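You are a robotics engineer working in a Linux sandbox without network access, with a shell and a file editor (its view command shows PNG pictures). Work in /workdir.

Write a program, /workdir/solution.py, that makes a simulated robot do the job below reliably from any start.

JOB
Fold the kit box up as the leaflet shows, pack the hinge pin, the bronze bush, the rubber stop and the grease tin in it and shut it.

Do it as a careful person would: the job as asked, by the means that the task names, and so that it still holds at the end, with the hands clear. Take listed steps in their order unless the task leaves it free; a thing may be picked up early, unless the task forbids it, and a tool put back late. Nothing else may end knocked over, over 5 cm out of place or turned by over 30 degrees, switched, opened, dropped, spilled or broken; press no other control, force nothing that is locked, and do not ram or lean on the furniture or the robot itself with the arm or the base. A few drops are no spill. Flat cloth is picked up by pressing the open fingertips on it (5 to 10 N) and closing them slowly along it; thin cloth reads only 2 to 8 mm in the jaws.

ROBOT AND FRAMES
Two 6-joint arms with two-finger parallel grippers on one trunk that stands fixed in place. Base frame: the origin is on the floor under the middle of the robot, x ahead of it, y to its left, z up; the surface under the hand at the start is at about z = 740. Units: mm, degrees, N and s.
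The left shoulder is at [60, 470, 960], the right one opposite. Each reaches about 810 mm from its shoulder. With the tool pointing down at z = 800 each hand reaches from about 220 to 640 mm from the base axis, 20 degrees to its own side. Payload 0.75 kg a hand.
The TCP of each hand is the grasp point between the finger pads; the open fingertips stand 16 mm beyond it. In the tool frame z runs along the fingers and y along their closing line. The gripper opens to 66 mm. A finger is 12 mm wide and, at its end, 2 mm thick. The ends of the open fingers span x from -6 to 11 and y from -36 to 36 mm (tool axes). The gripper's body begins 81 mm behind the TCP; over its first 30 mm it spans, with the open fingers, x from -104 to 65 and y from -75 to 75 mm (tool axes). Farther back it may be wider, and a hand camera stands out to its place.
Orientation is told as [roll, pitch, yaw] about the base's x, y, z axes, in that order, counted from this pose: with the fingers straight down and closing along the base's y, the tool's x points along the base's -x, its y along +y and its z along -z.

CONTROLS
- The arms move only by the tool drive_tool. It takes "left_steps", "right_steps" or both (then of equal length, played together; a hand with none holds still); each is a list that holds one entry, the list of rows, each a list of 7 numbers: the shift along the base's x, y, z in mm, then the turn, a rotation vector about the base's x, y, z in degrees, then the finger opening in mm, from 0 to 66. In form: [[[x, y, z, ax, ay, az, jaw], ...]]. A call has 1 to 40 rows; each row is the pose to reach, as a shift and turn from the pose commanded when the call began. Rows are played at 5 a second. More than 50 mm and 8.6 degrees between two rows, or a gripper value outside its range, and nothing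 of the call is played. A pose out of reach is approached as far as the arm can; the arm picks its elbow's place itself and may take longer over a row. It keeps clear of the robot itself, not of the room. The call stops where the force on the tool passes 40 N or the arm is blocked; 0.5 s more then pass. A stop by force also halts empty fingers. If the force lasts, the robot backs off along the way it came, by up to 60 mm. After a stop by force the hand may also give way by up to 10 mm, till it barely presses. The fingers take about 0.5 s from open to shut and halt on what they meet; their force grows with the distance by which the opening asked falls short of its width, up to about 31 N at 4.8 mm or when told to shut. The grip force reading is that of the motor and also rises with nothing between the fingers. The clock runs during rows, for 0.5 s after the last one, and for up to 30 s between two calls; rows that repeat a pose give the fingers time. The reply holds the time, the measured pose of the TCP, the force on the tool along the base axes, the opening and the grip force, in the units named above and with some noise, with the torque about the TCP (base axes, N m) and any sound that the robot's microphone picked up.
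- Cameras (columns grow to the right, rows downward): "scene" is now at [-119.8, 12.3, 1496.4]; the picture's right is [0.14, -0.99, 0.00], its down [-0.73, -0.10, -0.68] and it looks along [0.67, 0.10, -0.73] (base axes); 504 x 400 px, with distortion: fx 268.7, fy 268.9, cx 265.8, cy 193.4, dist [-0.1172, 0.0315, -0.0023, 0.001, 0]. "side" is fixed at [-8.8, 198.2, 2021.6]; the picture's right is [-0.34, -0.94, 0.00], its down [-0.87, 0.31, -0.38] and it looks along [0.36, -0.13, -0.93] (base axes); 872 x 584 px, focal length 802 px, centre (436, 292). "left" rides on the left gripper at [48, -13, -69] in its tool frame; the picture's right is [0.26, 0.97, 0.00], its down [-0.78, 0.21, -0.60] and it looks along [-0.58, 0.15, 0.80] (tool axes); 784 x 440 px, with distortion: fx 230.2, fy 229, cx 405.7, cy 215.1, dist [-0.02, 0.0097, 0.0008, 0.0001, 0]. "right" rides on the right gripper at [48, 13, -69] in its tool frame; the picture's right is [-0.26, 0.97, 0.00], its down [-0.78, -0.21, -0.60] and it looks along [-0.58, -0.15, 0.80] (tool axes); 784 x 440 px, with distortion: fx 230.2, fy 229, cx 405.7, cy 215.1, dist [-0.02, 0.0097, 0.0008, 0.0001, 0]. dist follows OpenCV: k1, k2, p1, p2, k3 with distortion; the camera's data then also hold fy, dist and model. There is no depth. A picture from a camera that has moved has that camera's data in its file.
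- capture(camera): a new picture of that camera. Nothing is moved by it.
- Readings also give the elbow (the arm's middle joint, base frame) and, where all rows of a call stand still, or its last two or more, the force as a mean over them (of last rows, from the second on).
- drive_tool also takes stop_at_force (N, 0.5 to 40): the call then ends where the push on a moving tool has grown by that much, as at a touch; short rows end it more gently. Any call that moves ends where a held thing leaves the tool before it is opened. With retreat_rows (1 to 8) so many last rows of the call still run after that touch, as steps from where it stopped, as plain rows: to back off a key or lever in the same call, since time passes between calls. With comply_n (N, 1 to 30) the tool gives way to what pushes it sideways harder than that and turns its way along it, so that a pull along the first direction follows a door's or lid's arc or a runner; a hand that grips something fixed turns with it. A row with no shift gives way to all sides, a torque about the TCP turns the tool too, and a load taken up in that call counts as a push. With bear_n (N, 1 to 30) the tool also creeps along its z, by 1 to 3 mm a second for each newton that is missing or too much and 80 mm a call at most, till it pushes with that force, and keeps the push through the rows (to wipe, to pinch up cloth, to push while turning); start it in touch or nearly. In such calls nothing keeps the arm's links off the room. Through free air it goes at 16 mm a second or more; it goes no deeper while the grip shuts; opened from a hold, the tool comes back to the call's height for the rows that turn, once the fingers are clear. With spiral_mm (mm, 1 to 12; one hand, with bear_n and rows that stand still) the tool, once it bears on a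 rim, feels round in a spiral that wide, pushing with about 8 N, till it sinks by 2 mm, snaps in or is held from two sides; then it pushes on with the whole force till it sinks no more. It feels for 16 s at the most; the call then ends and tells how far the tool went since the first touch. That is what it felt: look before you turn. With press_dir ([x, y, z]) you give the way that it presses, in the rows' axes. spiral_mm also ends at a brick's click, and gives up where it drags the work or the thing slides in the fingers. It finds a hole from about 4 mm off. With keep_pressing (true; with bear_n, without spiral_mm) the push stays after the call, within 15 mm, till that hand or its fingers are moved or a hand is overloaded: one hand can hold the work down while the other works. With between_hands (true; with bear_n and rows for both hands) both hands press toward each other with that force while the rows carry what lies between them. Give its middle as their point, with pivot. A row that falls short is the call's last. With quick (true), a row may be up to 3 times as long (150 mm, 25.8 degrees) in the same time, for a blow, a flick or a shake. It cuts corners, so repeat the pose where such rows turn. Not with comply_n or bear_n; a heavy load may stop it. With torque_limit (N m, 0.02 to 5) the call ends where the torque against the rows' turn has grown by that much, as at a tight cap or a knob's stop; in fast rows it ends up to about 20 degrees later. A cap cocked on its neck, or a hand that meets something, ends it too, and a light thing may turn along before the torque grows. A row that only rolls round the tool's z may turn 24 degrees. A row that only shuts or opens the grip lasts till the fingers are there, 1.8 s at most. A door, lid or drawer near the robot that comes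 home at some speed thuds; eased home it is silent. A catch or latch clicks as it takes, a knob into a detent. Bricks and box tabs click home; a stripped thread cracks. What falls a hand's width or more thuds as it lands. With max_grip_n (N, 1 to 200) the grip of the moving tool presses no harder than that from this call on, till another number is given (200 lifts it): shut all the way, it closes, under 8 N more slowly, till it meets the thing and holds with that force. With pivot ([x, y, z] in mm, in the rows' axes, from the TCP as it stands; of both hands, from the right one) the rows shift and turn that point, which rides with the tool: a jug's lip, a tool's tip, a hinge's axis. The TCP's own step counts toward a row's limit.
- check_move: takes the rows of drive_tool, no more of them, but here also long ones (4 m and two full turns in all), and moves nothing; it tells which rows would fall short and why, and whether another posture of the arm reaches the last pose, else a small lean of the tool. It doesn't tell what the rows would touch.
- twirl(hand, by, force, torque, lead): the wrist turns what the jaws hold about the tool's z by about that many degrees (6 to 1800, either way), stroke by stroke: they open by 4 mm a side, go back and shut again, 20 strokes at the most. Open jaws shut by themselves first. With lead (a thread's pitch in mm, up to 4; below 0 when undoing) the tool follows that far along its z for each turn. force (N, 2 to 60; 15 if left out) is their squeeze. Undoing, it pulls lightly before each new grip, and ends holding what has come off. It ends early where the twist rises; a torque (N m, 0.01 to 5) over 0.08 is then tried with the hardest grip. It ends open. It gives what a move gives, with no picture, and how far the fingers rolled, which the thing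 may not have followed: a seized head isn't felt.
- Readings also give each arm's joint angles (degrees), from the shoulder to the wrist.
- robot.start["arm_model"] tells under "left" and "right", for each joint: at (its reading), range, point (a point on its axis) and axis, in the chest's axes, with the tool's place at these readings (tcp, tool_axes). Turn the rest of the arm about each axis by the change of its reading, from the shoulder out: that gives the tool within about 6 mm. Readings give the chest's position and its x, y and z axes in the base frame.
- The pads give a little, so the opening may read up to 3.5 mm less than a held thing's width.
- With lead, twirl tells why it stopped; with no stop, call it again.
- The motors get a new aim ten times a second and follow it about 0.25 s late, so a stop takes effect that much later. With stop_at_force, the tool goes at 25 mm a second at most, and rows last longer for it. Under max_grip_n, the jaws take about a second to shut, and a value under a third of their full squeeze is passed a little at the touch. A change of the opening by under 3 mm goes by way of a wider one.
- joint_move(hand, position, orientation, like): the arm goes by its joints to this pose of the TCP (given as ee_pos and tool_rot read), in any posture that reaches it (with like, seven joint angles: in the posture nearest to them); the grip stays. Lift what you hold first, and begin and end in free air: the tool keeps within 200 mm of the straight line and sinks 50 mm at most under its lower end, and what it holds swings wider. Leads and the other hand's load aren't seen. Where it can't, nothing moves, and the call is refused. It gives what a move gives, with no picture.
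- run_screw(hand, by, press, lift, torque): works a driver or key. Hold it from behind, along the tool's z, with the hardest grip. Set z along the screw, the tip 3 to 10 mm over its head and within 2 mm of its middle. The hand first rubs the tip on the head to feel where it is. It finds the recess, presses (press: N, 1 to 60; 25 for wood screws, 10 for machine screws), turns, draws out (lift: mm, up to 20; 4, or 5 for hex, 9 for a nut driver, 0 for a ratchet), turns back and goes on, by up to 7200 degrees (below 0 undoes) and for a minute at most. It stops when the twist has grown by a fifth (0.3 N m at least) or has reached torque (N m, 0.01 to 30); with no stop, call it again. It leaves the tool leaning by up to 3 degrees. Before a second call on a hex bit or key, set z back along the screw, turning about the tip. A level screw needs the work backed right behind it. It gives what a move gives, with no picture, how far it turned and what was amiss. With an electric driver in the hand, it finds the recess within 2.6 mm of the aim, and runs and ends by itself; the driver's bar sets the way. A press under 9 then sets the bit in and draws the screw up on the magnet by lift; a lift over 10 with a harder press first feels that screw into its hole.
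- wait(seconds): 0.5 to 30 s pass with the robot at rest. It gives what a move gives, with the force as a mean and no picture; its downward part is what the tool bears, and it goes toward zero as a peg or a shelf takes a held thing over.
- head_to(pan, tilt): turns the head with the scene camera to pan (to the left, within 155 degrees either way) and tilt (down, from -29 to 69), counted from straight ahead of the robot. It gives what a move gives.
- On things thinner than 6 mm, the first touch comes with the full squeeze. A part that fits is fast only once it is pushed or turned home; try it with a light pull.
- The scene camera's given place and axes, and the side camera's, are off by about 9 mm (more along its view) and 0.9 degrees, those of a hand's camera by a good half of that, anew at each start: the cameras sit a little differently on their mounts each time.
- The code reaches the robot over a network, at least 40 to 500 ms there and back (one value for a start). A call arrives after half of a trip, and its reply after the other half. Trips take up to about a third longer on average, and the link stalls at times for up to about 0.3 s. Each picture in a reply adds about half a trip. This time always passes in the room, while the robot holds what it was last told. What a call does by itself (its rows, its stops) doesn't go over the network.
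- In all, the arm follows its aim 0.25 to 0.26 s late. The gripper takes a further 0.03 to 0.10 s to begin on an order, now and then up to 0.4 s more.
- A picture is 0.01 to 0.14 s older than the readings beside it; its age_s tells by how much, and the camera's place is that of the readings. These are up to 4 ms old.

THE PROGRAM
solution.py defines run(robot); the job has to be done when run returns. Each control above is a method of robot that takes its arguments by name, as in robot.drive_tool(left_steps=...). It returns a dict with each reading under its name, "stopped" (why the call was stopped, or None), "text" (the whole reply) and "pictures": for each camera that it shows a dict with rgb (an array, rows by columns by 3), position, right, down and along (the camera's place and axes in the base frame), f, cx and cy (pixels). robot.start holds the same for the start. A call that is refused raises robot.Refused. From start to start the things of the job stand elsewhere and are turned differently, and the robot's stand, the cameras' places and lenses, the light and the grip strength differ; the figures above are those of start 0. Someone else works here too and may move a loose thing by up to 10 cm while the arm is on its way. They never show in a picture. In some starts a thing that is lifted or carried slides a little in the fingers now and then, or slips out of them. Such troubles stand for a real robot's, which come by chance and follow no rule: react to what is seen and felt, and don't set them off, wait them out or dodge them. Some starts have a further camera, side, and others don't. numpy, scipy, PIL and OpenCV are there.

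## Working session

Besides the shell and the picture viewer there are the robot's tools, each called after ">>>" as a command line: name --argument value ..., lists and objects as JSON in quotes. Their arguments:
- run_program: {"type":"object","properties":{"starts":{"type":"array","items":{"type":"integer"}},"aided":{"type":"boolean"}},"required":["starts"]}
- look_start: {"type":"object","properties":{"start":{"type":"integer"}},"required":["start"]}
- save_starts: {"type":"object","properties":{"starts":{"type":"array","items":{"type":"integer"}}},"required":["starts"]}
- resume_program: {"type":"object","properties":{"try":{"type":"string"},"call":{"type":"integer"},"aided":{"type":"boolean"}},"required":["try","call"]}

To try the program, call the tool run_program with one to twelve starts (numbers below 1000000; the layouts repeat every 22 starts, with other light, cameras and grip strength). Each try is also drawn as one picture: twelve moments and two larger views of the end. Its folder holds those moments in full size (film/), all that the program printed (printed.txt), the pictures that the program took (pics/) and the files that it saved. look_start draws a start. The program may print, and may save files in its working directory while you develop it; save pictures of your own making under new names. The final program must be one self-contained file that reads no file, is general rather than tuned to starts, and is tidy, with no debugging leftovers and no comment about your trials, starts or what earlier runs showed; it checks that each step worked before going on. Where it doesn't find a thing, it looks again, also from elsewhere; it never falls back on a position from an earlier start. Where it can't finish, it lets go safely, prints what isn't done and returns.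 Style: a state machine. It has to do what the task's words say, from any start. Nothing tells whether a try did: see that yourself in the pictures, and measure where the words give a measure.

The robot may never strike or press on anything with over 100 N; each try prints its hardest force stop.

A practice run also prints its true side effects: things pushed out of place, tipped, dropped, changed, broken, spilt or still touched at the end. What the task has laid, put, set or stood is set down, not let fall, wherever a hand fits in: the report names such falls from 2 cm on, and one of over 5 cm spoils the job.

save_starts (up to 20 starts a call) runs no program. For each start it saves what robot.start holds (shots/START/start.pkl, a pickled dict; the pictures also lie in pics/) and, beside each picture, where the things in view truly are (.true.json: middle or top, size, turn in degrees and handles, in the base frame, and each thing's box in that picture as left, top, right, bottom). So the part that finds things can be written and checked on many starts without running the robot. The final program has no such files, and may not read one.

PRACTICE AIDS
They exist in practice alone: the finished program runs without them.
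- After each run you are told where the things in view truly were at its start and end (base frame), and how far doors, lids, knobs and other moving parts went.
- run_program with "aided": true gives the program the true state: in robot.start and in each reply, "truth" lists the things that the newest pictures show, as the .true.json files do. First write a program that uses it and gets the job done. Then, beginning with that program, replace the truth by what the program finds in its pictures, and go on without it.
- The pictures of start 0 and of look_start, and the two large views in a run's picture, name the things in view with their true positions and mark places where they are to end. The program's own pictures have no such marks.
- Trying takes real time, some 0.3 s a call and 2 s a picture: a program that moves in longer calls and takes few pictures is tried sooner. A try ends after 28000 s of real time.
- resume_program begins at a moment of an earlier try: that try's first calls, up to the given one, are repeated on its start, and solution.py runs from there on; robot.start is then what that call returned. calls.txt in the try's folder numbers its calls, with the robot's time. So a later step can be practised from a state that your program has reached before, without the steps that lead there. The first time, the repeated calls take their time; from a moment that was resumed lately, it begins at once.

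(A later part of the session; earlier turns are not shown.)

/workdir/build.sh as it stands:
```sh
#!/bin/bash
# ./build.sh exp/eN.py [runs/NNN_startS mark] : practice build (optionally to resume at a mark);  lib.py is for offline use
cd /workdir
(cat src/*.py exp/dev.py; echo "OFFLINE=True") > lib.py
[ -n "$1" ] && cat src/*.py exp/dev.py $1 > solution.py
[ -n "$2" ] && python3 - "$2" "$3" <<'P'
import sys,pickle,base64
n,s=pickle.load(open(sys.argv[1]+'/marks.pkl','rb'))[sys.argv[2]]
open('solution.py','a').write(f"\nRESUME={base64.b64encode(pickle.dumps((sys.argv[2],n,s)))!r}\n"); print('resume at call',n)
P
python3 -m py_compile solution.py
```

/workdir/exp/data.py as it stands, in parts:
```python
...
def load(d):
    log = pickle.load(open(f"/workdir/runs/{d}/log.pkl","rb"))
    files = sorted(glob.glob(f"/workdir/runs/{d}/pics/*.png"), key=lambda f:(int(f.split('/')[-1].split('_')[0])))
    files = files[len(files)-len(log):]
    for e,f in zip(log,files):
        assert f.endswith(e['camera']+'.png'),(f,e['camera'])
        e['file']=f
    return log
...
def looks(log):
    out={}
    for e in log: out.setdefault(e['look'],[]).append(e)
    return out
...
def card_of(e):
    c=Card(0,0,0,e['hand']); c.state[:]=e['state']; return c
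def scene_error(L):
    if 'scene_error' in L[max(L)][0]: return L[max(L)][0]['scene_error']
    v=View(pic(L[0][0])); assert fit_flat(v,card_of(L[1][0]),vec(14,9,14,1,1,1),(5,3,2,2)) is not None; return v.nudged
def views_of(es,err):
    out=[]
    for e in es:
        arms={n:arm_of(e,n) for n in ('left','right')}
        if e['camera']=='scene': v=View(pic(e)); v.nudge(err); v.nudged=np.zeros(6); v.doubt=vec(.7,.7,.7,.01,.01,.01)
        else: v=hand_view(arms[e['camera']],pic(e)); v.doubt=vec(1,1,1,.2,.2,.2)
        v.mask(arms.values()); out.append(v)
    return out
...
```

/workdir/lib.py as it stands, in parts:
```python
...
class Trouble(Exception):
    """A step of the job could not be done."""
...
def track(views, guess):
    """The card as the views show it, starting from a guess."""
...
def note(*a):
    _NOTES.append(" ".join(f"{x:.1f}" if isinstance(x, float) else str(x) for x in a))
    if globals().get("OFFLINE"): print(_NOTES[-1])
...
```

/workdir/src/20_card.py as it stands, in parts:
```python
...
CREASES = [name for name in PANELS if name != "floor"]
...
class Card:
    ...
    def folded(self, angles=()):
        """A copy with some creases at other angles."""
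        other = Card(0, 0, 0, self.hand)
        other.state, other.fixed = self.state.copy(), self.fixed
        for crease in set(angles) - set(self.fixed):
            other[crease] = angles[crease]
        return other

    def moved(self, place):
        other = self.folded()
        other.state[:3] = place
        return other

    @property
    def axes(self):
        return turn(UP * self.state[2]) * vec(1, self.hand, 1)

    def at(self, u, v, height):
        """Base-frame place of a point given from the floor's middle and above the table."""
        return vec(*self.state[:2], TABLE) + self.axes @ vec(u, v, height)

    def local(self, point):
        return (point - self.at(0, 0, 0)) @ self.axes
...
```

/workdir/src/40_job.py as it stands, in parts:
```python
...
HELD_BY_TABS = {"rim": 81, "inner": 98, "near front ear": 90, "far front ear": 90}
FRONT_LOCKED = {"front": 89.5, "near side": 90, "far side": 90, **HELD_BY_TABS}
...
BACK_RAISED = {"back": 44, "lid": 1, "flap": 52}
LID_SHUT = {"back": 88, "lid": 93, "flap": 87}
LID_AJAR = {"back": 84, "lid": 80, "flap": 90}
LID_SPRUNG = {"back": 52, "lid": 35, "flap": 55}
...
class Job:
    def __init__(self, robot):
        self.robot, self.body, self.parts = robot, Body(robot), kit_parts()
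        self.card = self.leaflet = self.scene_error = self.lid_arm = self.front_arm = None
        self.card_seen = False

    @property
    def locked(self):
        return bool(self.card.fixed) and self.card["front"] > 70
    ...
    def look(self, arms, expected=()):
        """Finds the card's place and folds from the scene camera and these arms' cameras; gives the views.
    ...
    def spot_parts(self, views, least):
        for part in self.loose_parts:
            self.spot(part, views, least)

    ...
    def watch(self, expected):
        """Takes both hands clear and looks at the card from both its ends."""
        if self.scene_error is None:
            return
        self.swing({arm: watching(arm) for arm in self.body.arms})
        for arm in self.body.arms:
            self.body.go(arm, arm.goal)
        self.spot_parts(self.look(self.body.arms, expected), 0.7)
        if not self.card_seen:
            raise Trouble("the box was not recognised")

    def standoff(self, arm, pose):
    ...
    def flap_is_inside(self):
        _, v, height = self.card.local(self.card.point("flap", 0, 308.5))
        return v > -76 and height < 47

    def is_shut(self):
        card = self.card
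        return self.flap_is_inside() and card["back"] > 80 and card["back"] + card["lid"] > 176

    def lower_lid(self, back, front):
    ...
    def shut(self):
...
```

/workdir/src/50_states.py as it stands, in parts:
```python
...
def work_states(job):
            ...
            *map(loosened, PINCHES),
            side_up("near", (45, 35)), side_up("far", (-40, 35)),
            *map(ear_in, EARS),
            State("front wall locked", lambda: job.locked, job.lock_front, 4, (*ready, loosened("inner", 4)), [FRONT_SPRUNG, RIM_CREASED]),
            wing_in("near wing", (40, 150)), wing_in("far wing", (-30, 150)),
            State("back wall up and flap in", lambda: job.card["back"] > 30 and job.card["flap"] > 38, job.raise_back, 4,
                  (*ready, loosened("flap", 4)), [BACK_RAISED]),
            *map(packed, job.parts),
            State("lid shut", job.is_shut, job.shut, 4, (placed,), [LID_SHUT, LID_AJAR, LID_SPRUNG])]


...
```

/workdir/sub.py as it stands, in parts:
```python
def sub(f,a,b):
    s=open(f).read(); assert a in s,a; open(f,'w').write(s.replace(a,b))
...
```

```bash
cd /workdir && cat sub.py && python3 - <<'P'
from sub import *
f='src/40_job.py'
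sub(f,'''LID_SHUT = {"back": 88, "lid": 93, "flap": 87}
''','''LID_SHUT = {**dict.fromkeys(CREASES, 90), **FRONT_LOCKED, "back": 87.6, "lid": 94, "flap": 87}
''')
sub(f,'''        self.card_seen = False

    @property
    def locked''','''        self.card_seen = self.seen_shut = False

    @property
    def locked''')
sub(f,'''        self.spot_parts(self.look(self.body.arms, expected), 0.7)
        if not self.card_seen:
            raise Trouble("the box was not recognised")
''','''        views = self.look(self.body.arms, expected)
        self.spot_parts(views, 0.7)
        self.seen_shut = self.card["back"] > 70 and self.looks_shut(views)
        if not self.card_seen:
            raise Trouble("the box was not recognised")
''')
sub(f,'''    def is_shut(self):
        card = self.card
        return self.flap_is_inside() and card["back"] > 80 and card["back"] + card["lid"] > 176
''','''    def looks_shut(self, views):
        """Whether the views bear out the shut box, and better than one whose lid stands a little open."""
        shut, *ajar = (track(views, self.card.folded({**LID_SHUT, **gap}).stiffened()) for gap in ({}, {"lid": 88}, LID_AJAR))
        note("shut?", [(round(s.evidence), int(s.sure)) for s in (shut, *ajar)])  # DEV
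        return shut.sure and all(shut.evidence > sighting.evidence for sighting in ajar)
''')
sub('src/20_card.py','''    @property
    def axes(self):''','''    def stiffened(self):
        other = self.folded()
        other.fixed = tuple(CREASES)
        return other

    @property
    def axes(self):''')
sub('src/50_states.py','job.is_shut,','lambda: job.seen_shut,')
P
./build.sh && cat > exp/t14.py <<'P'
from data import *
import os
for d in sys.argv[1:]:
    L=looks(load(d)); err=scene_error(L)
    ks=[k for k in L if L[k][0]['tag']=='lish0']
    for k in (ks[-1],):
        j=Job.__new__(Job); j.card=card_of(L[k][0]); j.card.fixed=tuple(HELD_BY_TABS); j.card.state[3+CREASES.index('rim')]=81; j.card.state[3+CREASES.index('inner')]=98
        vs=views_of(L[k],err)
        best=max((track(vs,j.card.folded(a)) for a in (LID_SHUT,LID_AJAR,LID_SPRUNG,{})),key=lambda s:s.evidence); j.card=best.card
        print(d,[f"{n}={j.card[n]:.0f}" for n in ('front','back','lid','flap')],j.looks_shut(vs))
P
cd exp && python3 t14.py $(ls ../runs | grep -E '^053') 052_start22 052_start32
```

```text
def sub(f,a,b):
    s=open(f).read(); assert a in s,a; open(f,'w').write(s.replace(a,b))
def between(f,a,b,new):
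    s=open(f).read(); i=s.index(a); k=s.index(b,i+1) if b else len(s); open(f,'w').write(s[:i]+new+s[k:])
shut? [(222, 1), (127, 0), (104, 0)]
053_start23 ['front=89', 'back=90', 'lid=92', 'flap=87'] True
shut? [(219, 1), (141, 1), (104, 0)]
053_start24 ['front=89', 'back=85', 'lid=90', 'flap=64'] True
shut? [(228, 1), (137, 0), (112, 0)]
053_start25 ['front=89', 'back=87', 'lid=96', 'flap=87'] True
shut? [(211, 1), (130, 0), (96, 0)]
053_start26 ['front=92', 'back=84', 'lid=97', 'flap=59'] True
shut? [(219, 1), (136, 0), (95, 0)]
053_start27 ['front=88', 'back=89', 'lid=93', 'flap=87'] True
shut? [(236, 1), (132, 0), (109, 0)]
053_start28 ['front=89', 'back=91', 'lid=91', 'flap=87'] True
shut? [(207, 1), (118, 0), (94, 0)]
053_start29 ['front=89', 'back=85', 'lid=98', 'flap=61'] True
shut? [(237, 1), (141, 0), (106, 0)]
053_start31 ['front=88', 'back=91', 'lid=91', 'flap=87'] True
shut? [(240, 1), (133, 0), (111, 0)]
052_start22 ['front=91', 'back=84', 'lid=97', 'flap=62'] True
shut? [(238, 1), (167, 1), (117, 0)]
052_start32 ['front=89', 'back=87', 'lid=94', 'flap=86'] True
```

```bash
cd /workdir && sed -i 's/({}, {"lid": 88}, LID_AJAR)/({}, {"lid": 90}, LID_AJAR)/' src/40_job.py && cat >> exp/faults.py <<'P'
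FAULTS = {8: ["rolled", "pin@top"], 11: ["free", "stop@top"], 12: ["gripped", "tin@top"], 13: ["top", "bush@box"], 14: ["lowered", "pin@box"], 15: ["bent", "stop@box"],
          16: ["tucked", "tin@box"], 17: ["tin@climb", "bush@climb"], 18: ["stop@climb", "pin@climb"], 20: ["dwelt"]}
P
./build.sh exp/faults.py && cd exp && python3 t14.py $(ls ../runs | grep -E '^053') 052_start22 052_start32 | grep shut
```

```text
shut? [(222, 1), (127, 1), (104, 0)]
shut? [(219, 1), (158, 1), (104, 0)]
shut? [(228, 1), (125, 1), (112, 0)]
shut? [(211, 1), (126, 1), (96, 0)]
shut? [(219, 1), (137, 1), (95, 0)]
shut? [(236, 1), (130, 1), (109, 0)]
shut? [(207, 1), (122, 1), (94, 0)]
shut? [(237, 1), (130, 0), (106, 0)]
shut? [(240, 1), (137, 1), (111, 0)]
shut? [(238, 1), (176, 1), (117, 0)]
```

>>> run_program --starts '[30,33,34,35,36,37,38,39,40,41,42,43]' --aided true

```text
start 30: the program ran to its end; ended at 1512 s after 780 calls; force stops 0; side effects: none; picture: runs/054_start30/film.png
truly, at the start (base frame, mm): kit box middle [477.0, -65.0, 741.0], turned 1.0 degrees; hinge pin middle [432.0, -327.0, 750.0], turned 20.0 degrees; kit box inside top [477.0, -64.0, 743.0], turned 1.0 degrees; bronze bush middle [468.0, -264.0, 750.0], turned -177.0 degrees; rubber stop middle [372.0, 325.0, 750.0], turned 106.0 degrees; grease tin middle [561.0, 347.0, 750.0], turned -137.0 degrees; kit box left front ear middle [362.0, -169.0, 741.0], turned to -0.0 degrees (shut 90.0, open 0.0); kit box wall top middle [478.0, -195.0, 741.0], turned to -0.0 degrees (shut 90.0, open 0.0); kit box inner wall middle [479.0, -222.0, 741.0], turned to 0.0 degrees (shut 90.0, open 0.0); kit box front wall middle [478.0, -167.0, 741.0], turned to -0.0 degrees (shut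 90.0, open 0.0); kit box left side middle [361.0, -67.0, 741.0], turned to 0.0 degrees (shut 90.0, open 0.0); kit box left lid wing middle [369.0, 134.0, 741.0], turned to 0.0 degrees (shut 90.0, open 0.0); kit box left back ear middle [360.0, 34.0, 741.0], turned to 0.0 degrees (shut 90.0, open 0.0); kit box lid middle [475.0, 132.0, 741.0], turned to 0.0 degrees (shut 90.0, open 0.0); kit box right front ear middle [594.0, -167.0, 741.0], turned to -0.0 degrees (shut 90.0, open 0.0); kit box lid flap middle [474.0, 223.0, 741.0], turned to 0.0 degrees (shut 90.0, open 0.0)
truly, at the end (base frame, mm): kit box middle [411.0, -52.0, 741.0], turned -3.0 degrees; hinge pin middle [393.0, -93.0, 753.0], turned 176.0 degrees; kit box inside top [411.0, -51.0, 743.0], turned -3.0 degrees; bronze bush middle [463.0, -83.0, 753.0], turned 112.0 degrees; rubber stop middle [381.0, -26.0, 753.0], turned -102.0 degrees; grease tin middle [452.0, -29.0, 753.0], turned -159.0 degrees; kit box wall top middle [408.0, -126.0, 791.0], turned to 82.4 degrees (shut 90.0, open 0.0); kit box front wall middle [408.0, -129.0, 766.0], turned to 89.5 degrees (shut 90.0, open 0.0); kit box inner wall middle [408.0, -122.0, 767.0], turned to 96.7 degrees (shut 90.0, open 0.0); kit box lid flap middle [409.0, -118.0, 768.0], turned to 86.3 degrees (shut 90.0, open 0.0); kit box left front ear middle [347.0, -123.0, 765.0], turned to 89.6 degrees (shut 90.0, open 0.0); kit box right front ear middle [471.0, -129.0, 766.0], turned to 89.6 degrees (shut 90.0, open 0.0); kit box lid middle [412.0, -45.0, 789.0], turned to 93.4 degrees (shut 90.0, open 0.0); kit box left lid wing middle [327.0, -44.0, 771.0], turned to 96.1 degrees (shut 90.0, open 0.0); kit box left side middle [321.0, -48.0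, 766.0], turned to 91.3 degrees (shut 90.0, open 0.0); kit box right lid wing middle [496.0, -52.0, 771.0], turned to 97.7 degrees (shut 90.0, open 0.0)
truly, parts that move: kit box left front ear turns from 90 (shut) to 0 (open) degrees: -0 at the start, -76 to 155.8 on the way, 89.6 at the end; kit box wall top turns from 90 (shut) to 0 (open) degrees: -0 at the start, -0 to 98.9 on the way, 82.4 at the end; kit box inner wall turns from 90 (shut) to 0 (open) degrees: 0 at the start, 0 to 102.6 on the way, 96.7 at the end; kit box front wall turns from 90 (shut) to 0 (open) degrees: -0 at the start, -0.2 to 90.6 on the way, 89.5 at the end; kit box left side turns from 90 (shut) to 0 (open) degrees: 0 at the start, 0 to 160 on the way, 91.3 at the end; kit box left lid wing turns from 90 (shut) to 0 (open) degrees: 0 at the start, 0 to 161.3 on the way, 96.1 at the end; kit box left back ear turns from 90 (shut) to 0 (open) degrees: 0 at the start, -76 to 165.8 on the way, 90.6 at the end; kit box lid turns from 90 (shut) to 0 (open) degrees: 0 at the start, -0.6 to 93.4 on the way, 93.4 at the end
front wall locked: injected at rolled
hinge pin packed: injected pin@top [  -1.5 -108.4   74.4]

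start 33: the program ran to its end; ended at 1478 s after 785 calls; force stops 0; side effects: none; picture: runs/054_start33/film.png
truly, at the start (base frame, mm): kit box middle [471.0, -76.0, 741.0], turned 11.0 degrees; hinge pin middle [377.0, -385.0, 750.0], turned 117.0 degrees; kit box inside top [471.0, -74.0, 743.0], turned 11.0 degrees; bronze bush middle [337.0, -296.0, 750.0], turned -167.0 degrees; rubber stop middle [612.0, 424.0, 750.0], turned 125.0 degrees; grease tin middle [353.0, 341.0, 750.0], turned 152.0 degrees; kit box left side middle [357.0, -99.0, 741.0], turned to 0.0 degrees (shut 90.0, open 0.0); kit box left front ear middle [378.0, -199.0, 741.0], turned to -0.0 degrees (shut 90.0, open 0.0); kit box left lid wing middle [328.0, 100.0, 741.0], turned to 0.0 degrees (shut 90.0, open 0.0); kit box lid middle [432.0, 118.0, 741.0], turned to 0.0 degrees (shut 90.0, open 0.0); kit box lid flap middle [414.0, 207.0, 741.0], turned to 0.0 degrees (shut 90.0, open 0.0); kit box left back ear middle [338.0, 0.0, 741.0], turned to 0.0 degrees (shut 90.0, open 0.0); kit box front wall middle [491.0, -175.0, 741.0], turned to -0.0 degrees (shut 90.0, open 0.0); kit box wall top middle [497.0, -202.0, 741.0], turned to -0.0 degrees (shut 90.0, open 0.0); kit box back wall middle [451.0, 24.0, 741.0], turned to -0.0 degrees (shut 90.0, open 0.0); kit box inner wall middle [502.0, -229.0, 741.0], turned to 0.0 degrees (shut 90.0, open 0.0)
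truly, at the end (base frame, mm): kit box middle [417.0, -41.0, 741.0], turned 4.0 degrees; hinge pin middle [398.0, -74.0, 753.0], turned -175.0 degrees; kit box inside top [417.0, -39.0, 743.0], turned 4.0 degrees; bronze bush middle [471.0, -65.0, 753.0], turned -62.0 degrees; rubber stop middle [386.0, -20.0, 753.0], turned -126.0 degrees; grease tin middle [455.0, -16.0, 753.0], turned -84.0 degrees; kit box lid flap middle [396.0, 228.0, 759.0], turned to 72.0 degrees (shut 90.0, open 0.0); kit box wall top middle [422.0, -114.0, 791.0], turned to 80.7 degrees (shut 90.0, open 0.0); kit box left lid wing middle [316.0, 148.0, 771.0], turned to 95.4 degrees (shut 90.0, open 0.0); kit box lid middle [402.0, 149.0, 753.0], turned to -38.6 degrees (shut 90.0, open 0.0); kit box right lid wing middle [486.0, 161.0, 771.0], turned to 96.0 degrees (shut 90.0, open 0.0); kit box left front ear middle [361.0, -119.0, 765.0], turned to 89.6 degrees (shut 90.0, open 0.0); kit box front wall middle [423.0, -117.0, 766.0], turned to 89.5 degrees (shut 90.0, open 0.0); kit box inner wall middle [422.0, -110.0, 767.0], turned to 98.3 degrees (shut 90.0, open 0.0); kit box right front ear middle [485.0, -109.0, 766.0], turned to 89.6 degrees (shut 90.0, open 0.0); kit box back wall middle [409.0, 57.0, 753.0], turned to 29.1 degrees (shut 90.0, open 0.0)
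truly, parts that move: kit box left side turns from 90 (shut) to 0 (open) degrees: 0 at the start, 0 to 158.9 on the way, 91.5 at the end; kit box left front ear turns from 90 (shut) to 0 (open) degrees: -0 at the start, -72.2 to 154.9 on the way, 89.6 at the end; kit box left lid wing turns from 90 (shut) to 0 (open) degrees: 0 at the start, 0 to 160.7 on the way, 95.4 at the end; kit box lid turns from 90 (shut) to 0 (open) degrees: 0 at the start, -81.2 to 3.8 on the way, -38.6 at the end; kit box lid flap turns from 90 (shut) to 0 (open) degrees: 0 at the start, -14.6 to 103.1 on the way, 72 at the end; kit box left back ear turns from 90 (shut) to 0 (open) degrees: 0 at the start, -72.2 to 167.3 on the way, 97.7 at the end; kit box front wall turns from 90 (shut) to 0 (open) degrees: -0 at the start, -0.2 to 90.5 on the way, 89.5 at the end; kit box wall top turns from 90 (shut) to 0 (open) degrees: -0 at the start, -0 to 97.6 on the way, 80.7 at the end
front wall locked: injected at free
rubber stop packed: injected stop@top [ 75.1 178.2 196.5]

start 34: the program ran to its end; ended at 230 s after 133 calls; force stops 0; side effects: none; picture: runs/054_start34/film.png
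truly, at the start (base frame, mm): kit box middle [411.0, -54.0, 741.0], turned -15.0 degrees; hinge pin middle [522.0, -364.0, 750.0], turned -26.0 degrees; kit box inside top [412.0, -52.0, 743.0], turned -15.0 degrees; bronze bush middle [330.0, -391.0, 750.0], turned 96.0 degrees; rubber stop middle [494.0, 474.0, 750.0], turned -114.0 degrees; grease tin middle [346.0, 312.0, 750.0], turned -41.0 degrees; kit box left back ear middle [326.0, 74.0, 741.0], turned to 0.0 degrees (shut 90.0, open 0.0); kit box left lid wing middle [362.0, 167.0, 741.0], turned to 0.0 degrees (shut 90.0, open 0.0); kit box back wall middle [438.0, 44.0, 741.0], turned to -0.0 degrees (shut 90.0, open 0.0); kit box left front ear middle [272.0, -122.0, 741.0], turned to -0.0 degrees (shut 90.0, open 0.0); kit box lid middle [463.0, 136.0, 741.0], turned to 0.0 degrees (shut 90.0, open 0.0); kit box left side middle [299.0, -23.0, 741.0], turned to 0.0 degrees (shut 90.0, open 0.0); kit box front wall middle [385.0, -152.0, 741.0], turned to -0.0 degrees (shut 90.0, open 0.0); kit box wall top middle [377.0, -179.0, 741.0], turned to -0.0 degrees (shut 90.0, open 0.0); kit box inner wall middle [370.0, -205.0, 741.0], turned to 0.0 degrees (shut 90.0, open 0.0); kit box lid flap middle [488.0, 224.0, 741.0], turned to 0.0 degrees (shut 90.0, open 0.0)
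truly, at the end (base frame, mm): kit box middle [413.0, -50.0, 741.0], turned -7.0 degrees; hinge pin middle [522.0, -364.0, 750.0], turned -26.0 degrees; kit box inside top [414.0, -48.0, 743.0], turned -7.0 degrees; bronze bush middle [330.0, -391.0, 750.0], turned 96.0 degrees; rubber stop middle [494.0, 474.0, 750.0], turned -114.0 degrees; grease tin middle [346.0, 312.0, 750.0], turned -41.0 degrees; kit box inner wall middle [394.0, -205.0, 742.0], turned to -0.0 degrees (shut 90.0, open 0.0); kit box wall top middle [397.0, -178.0, 742.0], turned to -0.0 degrees (shut 90.0, open 0.0); kit box lid flap middle [449.0, 236.0, 742.0], turned to 0.0 degrees (shut 90.0, open 0.0); kit box front wall middle [401.0, -151.0, 742.0], turned to 0.0 degrees (shut 90.0, open 0.0); kit box left lid wing middle [334.0, 162.0, 742.0], turned to 0.2 degrees (shut 90.0, open 0.0); kit box lid middle [438.0, 146.0, 741.0], turned to -0.0 degrees (shut 90.0, open 0.0); kit box left front ear middle [285.0, -137.0, 742.0], turned to 0.0 degrees (shut 90.0, open 0.0); kit box right front ear middle [516.0, -166.0, 742.0], turned to 0.0 degrees (shut 90.0, open 0.0); kit box right lid wing middle [543.0, 135.0, 742.0], turned to 0.1 degrees (shut 90.0, open 0.0); kit box left back ear middle [311.0, 64.0, 742.0], turned to 0.0 degrees (shut 90.0, open 0.0)
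truly, parts that move: kit box left back ear turns from 90 (shut) to 0 (open) degrees: 0 at the start, 0 to 0 on the way, 0 at the end; kit box left lid wing turns from 90 (shut) to 0 (open) degrees: 0 at the start, 0 to 0.2 on the way, 0.2 at the end; kit box back wall turns from 90 (shut) to 0 (open) degrees: -0 at the start, -0.1 to -0 on the way, 0 at the end; kit box left front ear turns from 90 (shut) to 0 (open) degrees: -0 at the start, -0 to -0 on the way, 0 at the end; kit box lid turns from 90 (shut) to 0 (open) degrees: 0 at the start, 0 to 0.1 on the way, -0 at the end; kit box left side turns from 90 (shut) to 0 (open) degrees: 0 at the start, 0 to 0.1 on the way, 0.1 at the end; kit box front wall turns from 90 (shut) to 0 (open) degrees: -0 at the start, -0 to -0 on the way, 0 at the end; kit box wall top turns from 90 (shut) to 0 (open) degrees: -0 at the start, -0 to -0 on the way, -0 at the end

start 35: the program ran to its end; ended at 1890 s after 805 calls; force stops 1, the hardest at 40 N; side effects: kit bush was dropped, not set down; bronze bush was let fall 6 cm into its place; picture: runs/054_start35/film.png
truly, at the start (base frame, mm): kit box middle [455.0, -109.0, 741.0], turned 5.0 degrees; hinge pin middle [421.0, -362.0, 750.0], turned 17.0 degrees; kit box inside top [455.0, -108.0, 743.0], turned 5.0 degrees; bronze bush middle [277.0, -309.0, 750.0], turned -140.0 degrees; rubber stop middle [362.0, 298.0, 750.0], turned -116.0 degrees; grease tin middle [318.0, 422.0, 750.0], turned -96.0 degrees; kit box lid flap middle [427.0, 178.0, 741.0], turned to 0.0 degrees (shut 90.0, open 0.0); kit box lid middle [436.0, 87.0, 741.0], turned to 0.0 degrees (shut 90.0, open 0.0); kit box left lid wing middle [331.0, 80.0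, 741.0], turned to 0.0 degrees (shut 90.0, open 0.0); kit box right lid wing middle [541.0, 100.0, 741.0], turned to 0.0 degrees (shut 90.0, open 0.0); kit box back wall middle [445.0, -9.0, 741.0], turned to -0.0 degrees (shut 90.0, open 0.0); kit box left back ear middle [330.0, -20.0, 741.0], turned to 0.0 degrees (shut 90.0, open 0.0); kit box left front ear middle [349.0, -223.0, 741.0], turned to -0.0 degrees (shut 90.0, open 0.0); kit box left side middle [339.0, -121.0, 741.0], turned to 0.0 degrees (shut 90.0, open 0.0); kit box right back ear middle [561.0, 2.0, 741.0], turned to 0.0 degrees (shut 90.0, open 0.0); kit box front wall middle [465.0, -210.0, 741.0], turned to -0.0 degrees (shut 90.0, open 0.0)
truly, at the end (base frame, mm): kit box middle [407.0, -43.0, 741.0], turned 2.0 degrees; hinge pin middle [374.0, -69.0, 753.0], turned 2.0 degrees; kit box inside top [407.0, -41.0, 743.0], turned 2.0 degrees; bronze bush middle [452.0, -71.0, 753.0], turned -33.0 degrees; rubber stop middle [377.0, -17.0, 753.0], turned 84.0 degrees; grease tin middle [444.0, -13.0, 753.0], turned 86.0 degrees; kit box wall top middle [410.0, -116.0, 791.0], turned to 81.9 degrees (shut 90.0, open 0.0); kit box front wall middle [410.0, -119.0, 766.0], turned to 89.5 degrees (shut 90.0, open 0.0); kit box left front ear middle [348.0, -118.0, 765.0], turned to 89.6 degrees (shut 90.0, open 0.0); kit box inner wall middle [410.0, -112.0, 767.0], turned to 97.2 degrees (shut 90.0, open 0.0); kit box lid flap middle [410.0, -108.0, 766.0], turned to 85.6 degrees (shut 90.0, open 0.0); kit box right front ear middle [472.0, -113.0, 766.0], turned to 89.6 degrees (shut 90.0, open 0.0); kit box lid middle [407.0, -36.0, 788.0], turned to 94.1 degrees (shut 90.0, open 0.0);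 kit box left lid wing middle [322.0, -42.0, 770.0], turned to 94.9 degrees (shut 90.0, open 0.0); kit box left side middle [316.0, -46.0, 766.0], turned to 91.4 degrees (shut 90.0, open 0.0); kit box back wall middle [404.0, 35.0, 766.0], turned to 87.6 degrees (shut 90.0, open 0.0)
truly, parts that move: kit box lid flap turns from 90 (shut) to 0 (open) degrees: 0 at the start, -15.7 to 105.5 on the way, 85.6 at the end; kit box lid turns from 90 (shut) to 0 (open) degrees: 0 at the start, -0.9 to 94.1 on the way, 94.1 at the end; kit box left lid wing turns from 90 (shut) to 0 (open) degrees: 0 at the start, 0 to 159.3 on the way, 94.9 at the end; kit box right lid wing turns from 90 (shut) to 0 (open) degrees: 0 at the start, 0 to 162.7 on the way, 96.2 at the end; kit box back wall turns from 90 (shut) to 0 (open) degrees: -0 at the start, -1.2 to 90.8 on the way, 87.6 at the end; kit box left back ear turns from 90 (shut) to 0 (open) degrees: 0 at the start, -75.5 to 164.8 on the way, 91.3 at the end; kit box left front ear turns from 90 (shut) to 0 (open) degrees: -0 at the start, -75.6 to 155.3 on the way, 89.6 at the end; kit box left side turns from 90 (shut) to 0 (open) degrees: 0 at the start, 0 to 159.9 on the way, 91.4 at the end
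back wall up and flap in: stopped in row 7 (right hand): the force on the tool passed its limit at 40 N (the readings are from after the stop); the commanded pose is now the measured one
back wall up and flap in: injected at top
bronze bush packed: injected bush@box [ 50.7 -30.6  73.5]

start 36: the program ran to its end; ended at 1401 s after 704 calls; force stops 0; side effects: none; picture: runs/054_start36/film.png
truly, at the start (base frame, mm): kit box middle [472.0, -21.0, 741.0], turned 18.0 degrees; hinge pin middle [554.0, -426.0, 750.0], turned 171.0 degrees; kit box inside top [472.0, -20.0, 743.0], turned 18.0 degrees; bronze bush middle [596.0, -300.0, 750.0], turned -120.0 degrees; rubber stop middle [516.0, 381.0, 750.0], turned 170.0 degrees; grease tin middle [666.0, 254.0, 750.0], turned 144.0 degrees; kit box lid middle [411.0, 166.0, 741.0], turned to 0.0 degrees (shut 90.0, open 0.0); kit box lid flap middle [382.0, 253.0, 741.0], turned to 0.0 degrees (shut 90.0, open 0.0); kit box left lid wing middle [309.0, 136.0, 741.0], turned to 0.0 degrees (shut 90.0, open 0.0); kit box back wall middle [441.0, 75.0, 741.0], turned to -0.0 degrees (shut 90.0, open 0.0); kit box right lid wing middle [510.0, 202.0, 741.0], turned to 0.0 degrees (shut 90.0, open 0.0); kit box left front ear middle [394.0, -155.0, 741.0], turned to -0.0 degrees (shut 90.0, open 0.0); kit box left side middle [362.0, -58.0, 741.0], turned to 0.0 degrees (shut 90.0, open 0.0); kit box left back ear middle [331.0, 38.0, 741.0], turned to 0.0 degrees (shut 90.0, open 0.0); kit box right back ear middle [551.0, 111.0, 741.0], turned to 0.0 degrees (shut 90.0, open 0.0); kit box front wall middle [504.0, -117.0, 741.0], turned to -0.0 degrees (shut 90.0, open 0.0)
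truly, at the end (base frame, mm): kit box middle [421.0, -36.0, 741.0], turned 1.0 degrees; hinge pin middle [554.0, -429.0, 750.0], turned 170.0 degrees; kit box inside top [421.0, -35.0, 743.0], turned 1.0 degrees; bronze bush middle [596.0, -300.0, 750.0], turned -120.0 degrees; rubber stop middle [516.0, 381.0, 750.0], turned 170.0 degrees; grease tin middle [666.0, 254.0, 750.0], turned 144.0 degrees; kit box lid flap middle [418.0, 181.0, 890.0], turned to 52.5 degrees (shut 90.0, open 0.0); kit box lid middle [419.0, 130.0, 822.0], turned to 0.0 degrees (shut 90.0, open 0.0); kit box left lid wing middle [334.0, 119.0, 838.0], turned to 94.6 degrees (shut 90.0, open 0.0); kit box right lid wing middle [504.0, 120.0, 838.0], turned to 97.2 degrees (shut 90.0, open 0.0); kit box wall top middle [421.0, -110.0, 791.0], turned to 80.2 degrees (shut 90.0, open 0.0); kit box left front ear middle [360.0, -110.0, 765.0], turned to 89.6 degrees (shut 90.0, open 0.0); kit box front wall middle [421.0, -113.0, 766.0], turned to 89.5 degrees (shut 90.0, open 0.0); kit box inner wall middle [421.0, -106.0, 768.0], turned to 98.8 degrees (shut 90.0, open 0.0); kit box right front ear middle [483.0, -109.0, 765.0], turned to 89.6 degrees (shut 90.0, open 0.0); kit box back wall middle [420.0, 58.0, 758.0], turned to 42.1 degrees (shut 90.0, open 0.0)
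truly, parts that move: kit box lid turns from 90 (shut) to 0 (open) degrees: 0 at the start, -0.2 to 3 on the way, 0 at the end; kit box lid flap turns from 90 (shut) to 0 (open) degrees: 0 at the start, -14.7 to 104 on the way, 52.5 at the end; kit box left lid wing turns from 90 (shut) to 0 (open) degrees: 0 at the start, 0 to 159.7 on the way, 94.6 at the end; kit box back wall turns from 90 (shut) to 0 (open) degrees: -0 at the start, -0.9 to 89.8 on the way, 42.1 at the end; kit box right lid wing turns from 90 (shut) to 0 (open) degrees: 0 at the start, 0 to 165.3 on the way, 97.2 at the end; kit box left front ear turns from 90 (shut) to 0 (open) degrees: -0 at the start, -76 to 155.9 on the way, 89.6 at the end; kit box left side turns from 90 (shut) to 0 (open) degrees: 0 at the start, 0 to 160 on the way, 91.5 at the end; kit box left back ear turns from 90 (shut) to 0 (open) degrees: 0 at the start, -76 to 166.6 on the way, 97.2 at the end
hinge pin packed: stopped in row 3 (right hand): the held thing left the tool; the commanded pose is now the measured one
hinge pin packed: the hinge pin is not where it was
hinge pin packed: the hinge pin is not where it was
hinge pin packed: the hinge pin is not where it was
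hinge pin packed: the hinge pin is not where it was
hinge pin packed: the hinge pin is not where it was
hinge pin packed: the hinge pin is not where it was
hinge pin packed: the hinge pin is not where it was
hinge pin packed: the hinge pin is not where it was
hinge pin packed: the hinge pin is not where it was

start 37: the program ran to its end; ended at 1469 s after 742 calls; force stops 0; side effects: kit buffer was dropped, not set down; rubber stop was let fall 6 cm into its place; picture: runs/054_start37/film.png
truly, at the start (base frame, mm): kit box middle [444.0, -2.0, 741.0], turned 7.0 degrees; hinge pin middle [511.0, -447.0, 750.0], turned 6.0 degrees; kit box inside top [443.0, 0.0, 743.0], turned 7.0 degrees; bronze bush middle [581.0, -298.0, 750.0], turned -167.0 degrees; rubber stop middle [392.0, 365.0, 750.0], turned -19.0 degrees; grease tin middle [634.0, 233.0, 750.0], turned -178.0 degrees; kit box left front ear middle [341.0, -117.0, 741.0], turned to -0.0 degrees (shut 90.0, open 0.0); kit box left back ear middle [316.0, 85.0, 741.0], turned to 0.0 degrees (shut 90.0, open 0.0); kit box left side middle [328.0, -15.0, 741.0], turned to 0.0 degrees (shut 90.0, open 0.0); kit box front wall middle [456.0, -102.0, 741.0], turned to -0.0 degrees (shut 90.0, open 0.0); kit box wall top middle [459.0, -130.0, 741.0], turned to -0.0 degrees (shut 90.0, open 0.0); kit box back wall middle [432.0, 99.0, 741.0], turned to -0.0 degrees (shut 90.0, open 0.0); kit box left lid wing middle [315.0, 185.0, 741.0], turned to 0.0 degrees (shut 90.0, open 0.0); kit box inner wall middle [462.0, -157.0, 741.0], turned to -0.0 degrees (shut 90.0, open 0.0); kit box lid middle [420.0, 194.0, 741.0], turned to 0.0 degrees (shut 90.0, open 0.0); kit box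 lid flap middle [409.0, 285.0, 741.0], turned to 0.0 degrees (shut 90.0, open 0.0)
truly, at the end (base frame, mm): kit box middle [419.0, -37.0, 741.0], turned 0.0 degrees; hinge pin middle [389.0, -59.0, 753.0], turned 1.0 degrees; kit box inside top [419.0, -35.0, 743.0], turned 0.0 degrees; bronze bush middle [471.0, -68.0, 753.0], turned 126.0 degrees; rubber stop middle [389.0, -8.0, 753.0], turned -101.0 degrees; grease tin middle [456.0, -10.0, 753.0], turned 122.0 degrees; kit box wall top middle [420.0, -110.0, 791.0], turned to 80.7 degrees (shut 90.0, open 0.0); kit box front wall middle [420.0, -114.0, 766.0], turned to 89.5 degrees (shut 90.0, open 0.0); kit box left front ear middle [358.0, -111.0, 765.0], turned to 89.6 degrees (shut 90.0, open 0.0); kit box inner wall middle [420.0, -107.0, 767.0], turned to 98.3 degrees (shut 90.0, open 0.0); kit box lid flap middle [420.0, -102.0, 765.0], turned to 85.4 degrees (shut 90.0, open 0.0); kit box right front ear middle [482.0, -110.0, 766.0], turned to 89.6 degrees (shut 90.0, open 0.0); kit box lid middle [419.0, -30.0, 788.0], turned to 94.4 degrees (shut 90.0, open 0.0); kit box left side middle [328.0, -37.0, 766.0], turned to 91.4 degrees (shut 90.0, open 0.0); kit box left lid wing middle [334.0, -33.0, 769.0], turned to 94.8 degrees (shut 90.0, open 0.0); kit box back wall middle [419.0, 41.0, 766.0], turned to 87.6 degrees (shut 90.0, open 0.0)
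truly, parts that move: kit box left front ear turns from 90 (shut) to 0 (open) degrees: -0 at the start, -74 to 156.7 on the way, 89.6 at the end; kit box left back ear turns from 90 (shut) to 0 (open) degrees: 0 at the start, -73.9 to 168.7 on the way, 90.9 at the end; kit box left side turns from 90 (shut) to 0 (open) degrees: 0 at the start, 0 to 159.4 on the way, 91.4 at the end; kit box front wall turns from 90 (shut) to 0 (open) degrees: -0 at the start, -0.2 to 90.5 on the way, 89.5 at the end; kit box wall top turns from 90 (shut) to 0 (open) degrees: -0 at the start, -0 to 97.8 on the way, 80.7 at the end; kit box back wall turns from 90 (shut) to 0 (open) degrees: -0 at the start, -0.7 to 90.8 on the way, 87.6 at the end; kit box left lid wing turns from 90 (shut) to 0 (open) degrees: 0 at the start, 0 to 163.2 on the way, 94.8 at the end; kit box inner wall turns from 90 (shut) to 0 (open) degrees: -0 at the start, -0 to 106.5 on the way, 98.3 at the end
rubber stop packed: injected stop@box [-30.2  22.1  70.3]
lid shut: injected at bent

start 38: the program ran to its end; ended at 1656 s after 773 calls; force stops 0; side effects: grease tin was let fall 4 cm into its place; picture: runs/054_start38/film.png
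truly, at the start (base frame, mm): kit box middle [433.0, 60.0, 741.0], turned 33.0 degrees; hinge pin middle [381.0, -380.0, 750.0], turned -134.0 degrees; kit box inside top [432.0, 62.0, 743.0], turned 33.0 degrees; bronze bush middle [405.0, -274.0, 750.0], turned -77.0 degrees; rubber stop middle [564.0, 366.0, 750.0], turned -166.0 degrees; grease tin middle [372.0, 421.0, 750.0], turned 127.0 degrees; kit box right lid wing middle [415.0, 286.0, 741.0], turned to 0.0 degrees (shut 90.0, open 0.0); kit box right back ear middle [477.0, 207.0, 741.0], turned to 0.0 degrees (shut 90.0, open 0.0); kit box lid middle [327.0, 226.0, 741.0], turned to -0.0 degrees (shut 90.0, open 0.0); kit box back wall middle [379.0, 145.0, 741.0], turned to -0.0 degrees (shut 90.0, open 0.0); kit box lid flap middle [278.0, 304.0, 741.0], turned to 0.0 degrees (shut 90.0, open 0.0); kit box left front ear middle [390.0, -89.0, 741.0], turned to -0.0 degrees (shut 90.0, open 0.0); kit box right side middle [531.0, 123.0, 741.0], turned to 0.0 degrees (shut 90.0, open 0.0); kit box left lid wing middle [236.0, 172.0, 741.0], turned to 0.0 degrees (shut 90.0, open 0.0); kit box left side middle [335.0, -2.0, 741.0], turned to 0.0 degrees (shut 90.0, open 0.0); kit box left back ear middle [281.0, 83.0, 741.0], turned to 0.0 degrees (shut 90.0, open 0.0)
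truly, at the end (base frame, mm): kit box middle [408.0, -43.0, 741.0], turned 5.0 degrees; hinge pin middle [387.0, -68.0, 753.0], turned 5.0 degrees; bronze bush middle [459.0, -67.0, 753.0], turned -58.0 degrees; rubber stop middle [371.0, -19.0, 753.0], turned 84.0 degrees; grease tin middle [447.0, -13.0, 753.0], turned -45.0 degrees; kit box wall top middle [414.0, -116.0, 791.0], turned to 80.6 degrees (shut 90.0, open 0.0); kit box left front ear middle [353.0, -122.0, 765.0], turned to 89.6 degrees (shut 90.0, open 0.0); kit box front wall middle [414.0, -120.0, 766.0], turned to 89.5 degrees (shut 90.0, open 0.0); kit box inner wall middle [414.0, -113.0, 767.0], turned to 98.5 degrees (shut 90.0, open 0.0); kit box lid flap middle [413.0, -108.0, 768.0], turned to 86.4 degrees (shut 90.0, open 0.0); kit box right front ear middle [476.0, -111.0, 766.0], turned to 89.6 degrees (shut 90.0, open 0.0); kit box lid middle [407.0, -36.0, 789.0], turned to 93.3 degrees (shut 90.0, open 0.0); kit box left lid wing middle [322.0, -46.0, 771.0], turned to 93.9 degrees (shut 90.0, open 0.0); kit box left side middle [317.0, -51.0, 766.0], turned to 91.4 degrees (shut 90.0, open 0.0); kit box back wall middle [401.0, 34.0, 766.0], turned to 87.5 degrees (shut 90.0, open 0.0); kit box left back ear middle [338.0, 24.0, 765.0], turned to 90.0 degrees (shut 90.0, open 0.0)
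truly, parts that move: kit box right lid wing turns from 90 (shut) to 0 (open) degrees: 0 at the start, 0 to 164.8 on the way, 98.5 at the end; kit box right back ear turns from 90 (shut) to 0 (open) degrees: 0 at the start, -30.8 to 161.2 on the way, 89.4 at the end; kit box lid turns from 90 (shut) to 0 (open) degrees: -0 at the start, -0.2 to 93.3 on the way, 93.3 at the end; kit box back wall turns from 90 (shut) to 0 (open) degrees: -0 at the start, -1.1 to 90.8 on the way, 87.5 at the end; kit box lid flap turns from 90 (shut) to 0 (open) degrees: 0 at the start, -14.9 to 109.9 on the way, 86.4 at the end; kit box left front ear turns from 90 (shut) to 0 (open) degrees: -0 at the start, -69.4 to 155.5 on the way, 89.6 at the end; kit box right side turns from 90 (shut) to 0 (open) degrees: 0 at the start, 0 to 147.4 on the way, 89.4 at the end; kit box left lid wing turns from 90 (shut) to 0 (open) degrees: 0 at the start, 0 to 159.1 on the way, 93.9 at the end
grease tin packed: injected tin@box [40.3 21.5 71.4]
lid shut: injected at tucked

start 39: the program ran to its end; ended at 1529 s after 787 calls; force stops 0; side effects: none; picture: runs/054_start39/film.png
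truly, at the start (base frame, mm): kit box middle [422.0, -96.0, 741.0], turned -11.0 degrees; hinge pin middle [602.0, -361.0, 750.0], turned -100.0 degrees; kit box inside top [422.0, -95.0, 743.0], turned -11.0 degrees; bronze bush middle [276.0, -284.0, 750.0], turned -59.0 degrees; rubber stop middle [245.0, 283.0, 750.0], turned -42.0 degrees; grease tin middle [366.0, 317.0, 750.0], turned 29.0 degrees; kit box front wall middle [403.0, -196.0, 741.0], turned to -0.0 degrees (shut 90.0, open 0.0); kit box wall top middle [397.0, -223.0, 741.0], turned to -0.0 degrees (shut 90.0, open 0.0); kit box inner wall middle [392.0, -250.0, 741.0], turned to -0.0 degrees (shut 90.0, open 0.0); kit box left front ear middle [289.0, -175.0, 741.0], turned to -0.0 degrees (shut 90.0, open 0.0); kit box left side middle [308.0, -74.0, 741.0], turned to 0.0 degrees (shut 90.0, open 0.0); kit box right front ear middle [516.0, -219.0, 741.0], turned to -0.0 degrees (shut 90.0, open 0.0); kit box right side middle [536.0, -119.0, 741.0], turned to 0.0 degrees (shut 90.0, open 0.0); kit box back wall middle [441.0, 3.0, 741.0], turned to -0.0 degrees (shut 90.0, open 0.0); kit box left back ear middle [328.0, 25.0, 741.0], turned to 0.0 degrees (shut 90.0, open 0.0); kit box left lid wing middle [357.0, 120.0, 741.0], turned to 0.0 degrees (shut 90.0, open 0.0)
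truly, at the end (base frame, mm): kit box middle [408.0, -59.0, 741.0], turned -1.0 degrees; hinge pin middle [385.0, -90.0, 753.0], turned 179.0 degrees; kit box inside top [408.0, -58.0, 743.0], turned -1.0 degrees; bronze bush middle [457.0, -89.0, 753.0], turned -146.0 degrees; rubber stop middle [379.0, -28.0, 753.0], turned 79.0 degrees; kit box wall top middle [406.0, -133.0, 791.0], turned to 80.2 degrees (shut 90.0, open 0.0); kit box front wall middle [406.0, -136.0, 766.0], turned to 89.5 degrees (shut 90.0, open 0.0); kit box inner wall middle [407.0, -129.0, 768.0], turned to 98.8 degrees (shut 90.0, open 0.0); kit box left front ear middle [345.0, -132.0, 765.0], turned to 89.6 degrees (shut 90.0, open 0.0); kit box lid flap middle [407.0, -125.0, 768.0], turned to 86.3 degrees (shut 90.0, open 0.0); kit box lid middle [408.0, -52.0, 789.0], turned to 93.4 degrees (shut 90.0, open 0.0); kit box left lid wing middle [323.0, -53.0, 771.0], turned to 95.7 degrees (shut 90.0, open 0.0); kit box left side middle [317.0, -58.0, 766.0], turned to 91.3 degrees (shut 90.0, open 0.0); kit box right lid wing middle [492.0, -57.0, 771.0], turned to 98.0 degrees (shut 90.0, open 0.0); kit box right side middle [499.0, -61.0, 766.0], turned to 89.9 degrees (shut 90.0, open 0.0); kit box back wall middle [410.0, 18.0, 766.0], turned to 87.6 degrees (shut 90.0, open 0.0)
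truly, parts that move: kit box front wall turns from 90 (shut) to 0 (open) degrees: -0 at the start, -0.2 to 90.5 on the way, 89.5 at the end; kit box wall top turns from 90 (shut) to 0 (open) degrees: -0 at the start, -0 to 97.7 on the way, 80.2 at the end; kit box inner wall turns from 90 (shut) to 0 (open) degrees: -0 at the start, -0 to 109.4 on the way, 98.8 at the end; kit box left front ear turns from 90 (shut) to 0 (open) degrees: -0 at the start, -70 to 158.2 on the way, 89.6 at the end; kit box left side turns from 90 (shut) to 0 (open) degrees: 0 at the start, 0 to 158.2 on the way, 91.3 at the end; kit box right front ear turns from 90 (shut) to 0 (open) degrees: -0 at the start, -47 to 154 on the way, 89.6 at the end; kit box right side turns from 90 (shut) to 0 (open) degrees: 0 at the start, 0 to 151.6 on the way, 89.9 at the end; kit box back wall turns from 90 (shut) to 0 (open) degrees: -0 at the start, -1.1 to 90.8 on the way, 87.6 at the end
bronze bush packed: injected bush@climb [ -37.6 -127.1   72.8]
grease tin packed: the fingers missed the grease tin
grease tin packed: injected tin@climb [  1.  336.9  65.4]

start 40: the program ran to its end; ended at 1397 s after 732 calls; force stops 0; side effects: none; picture: runs/054_start40/film.png
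truly, at the start (base frame, mm): kit box middle [461.0, -161.0, 741.0], turned -11.0 degrees; hinge pin middle [489.0, -408.0, 750.0], turned 77.0 degrees; kit box inside top [461.0, -160.0, 743.0], turned -11.0 degrees; bronze bush middle [355.0, -462.0, 750.0], turned -87.0 degrees; rubber stop middle [401.0, 284.0, 750.0], turned 104.0 degrees; grease tin middle [587.0, 324.0, 750.0], turned 159.0 degrees; kit box inner wall middle [431.0, -315.0, 741.0], turned to -0.0 degrees (shut 90.0, open 0.0); kit box wall top middle [436.0, -288.0, 741.0], turned to -0.0 degrees (shut 90.0, open 0.0); kit box front wall middle [442.0, -261.0, 741.0], turned to -0.0 degrees (shut 90.0, open 0.0); kit box left front ear middle [327.0, -240.0, 741.0], turned to -0.0 degrees (shut 90.0, open 0.0); kit box right front ear middle [555.0, -284.0, 741.0], turned to -0.0 degrees (shut 90.0, open 0.0); kit box left side middle [347.0, -139.0, 741.0], turned to 0.0 degrees (shut 90.0, open 0.0); kit box left lid wing middle [395.0, 55.0, 741.0], turned to 0.0 degrees (shut 90.0, open 0.0); kit box right side middle [575.0, -183.0, 741.0], turned to 0.0 degrees (shut 90.0, open 0.0); kit box left back ear middle [366.0, -41.0, 741.0], turned to 0.0 degrees (shut 90.0, open 0.0); kit box back wall middle [480.0, -62.0, 741.0], turned to -0.0 degrees (shut 90.0, open 0.0)
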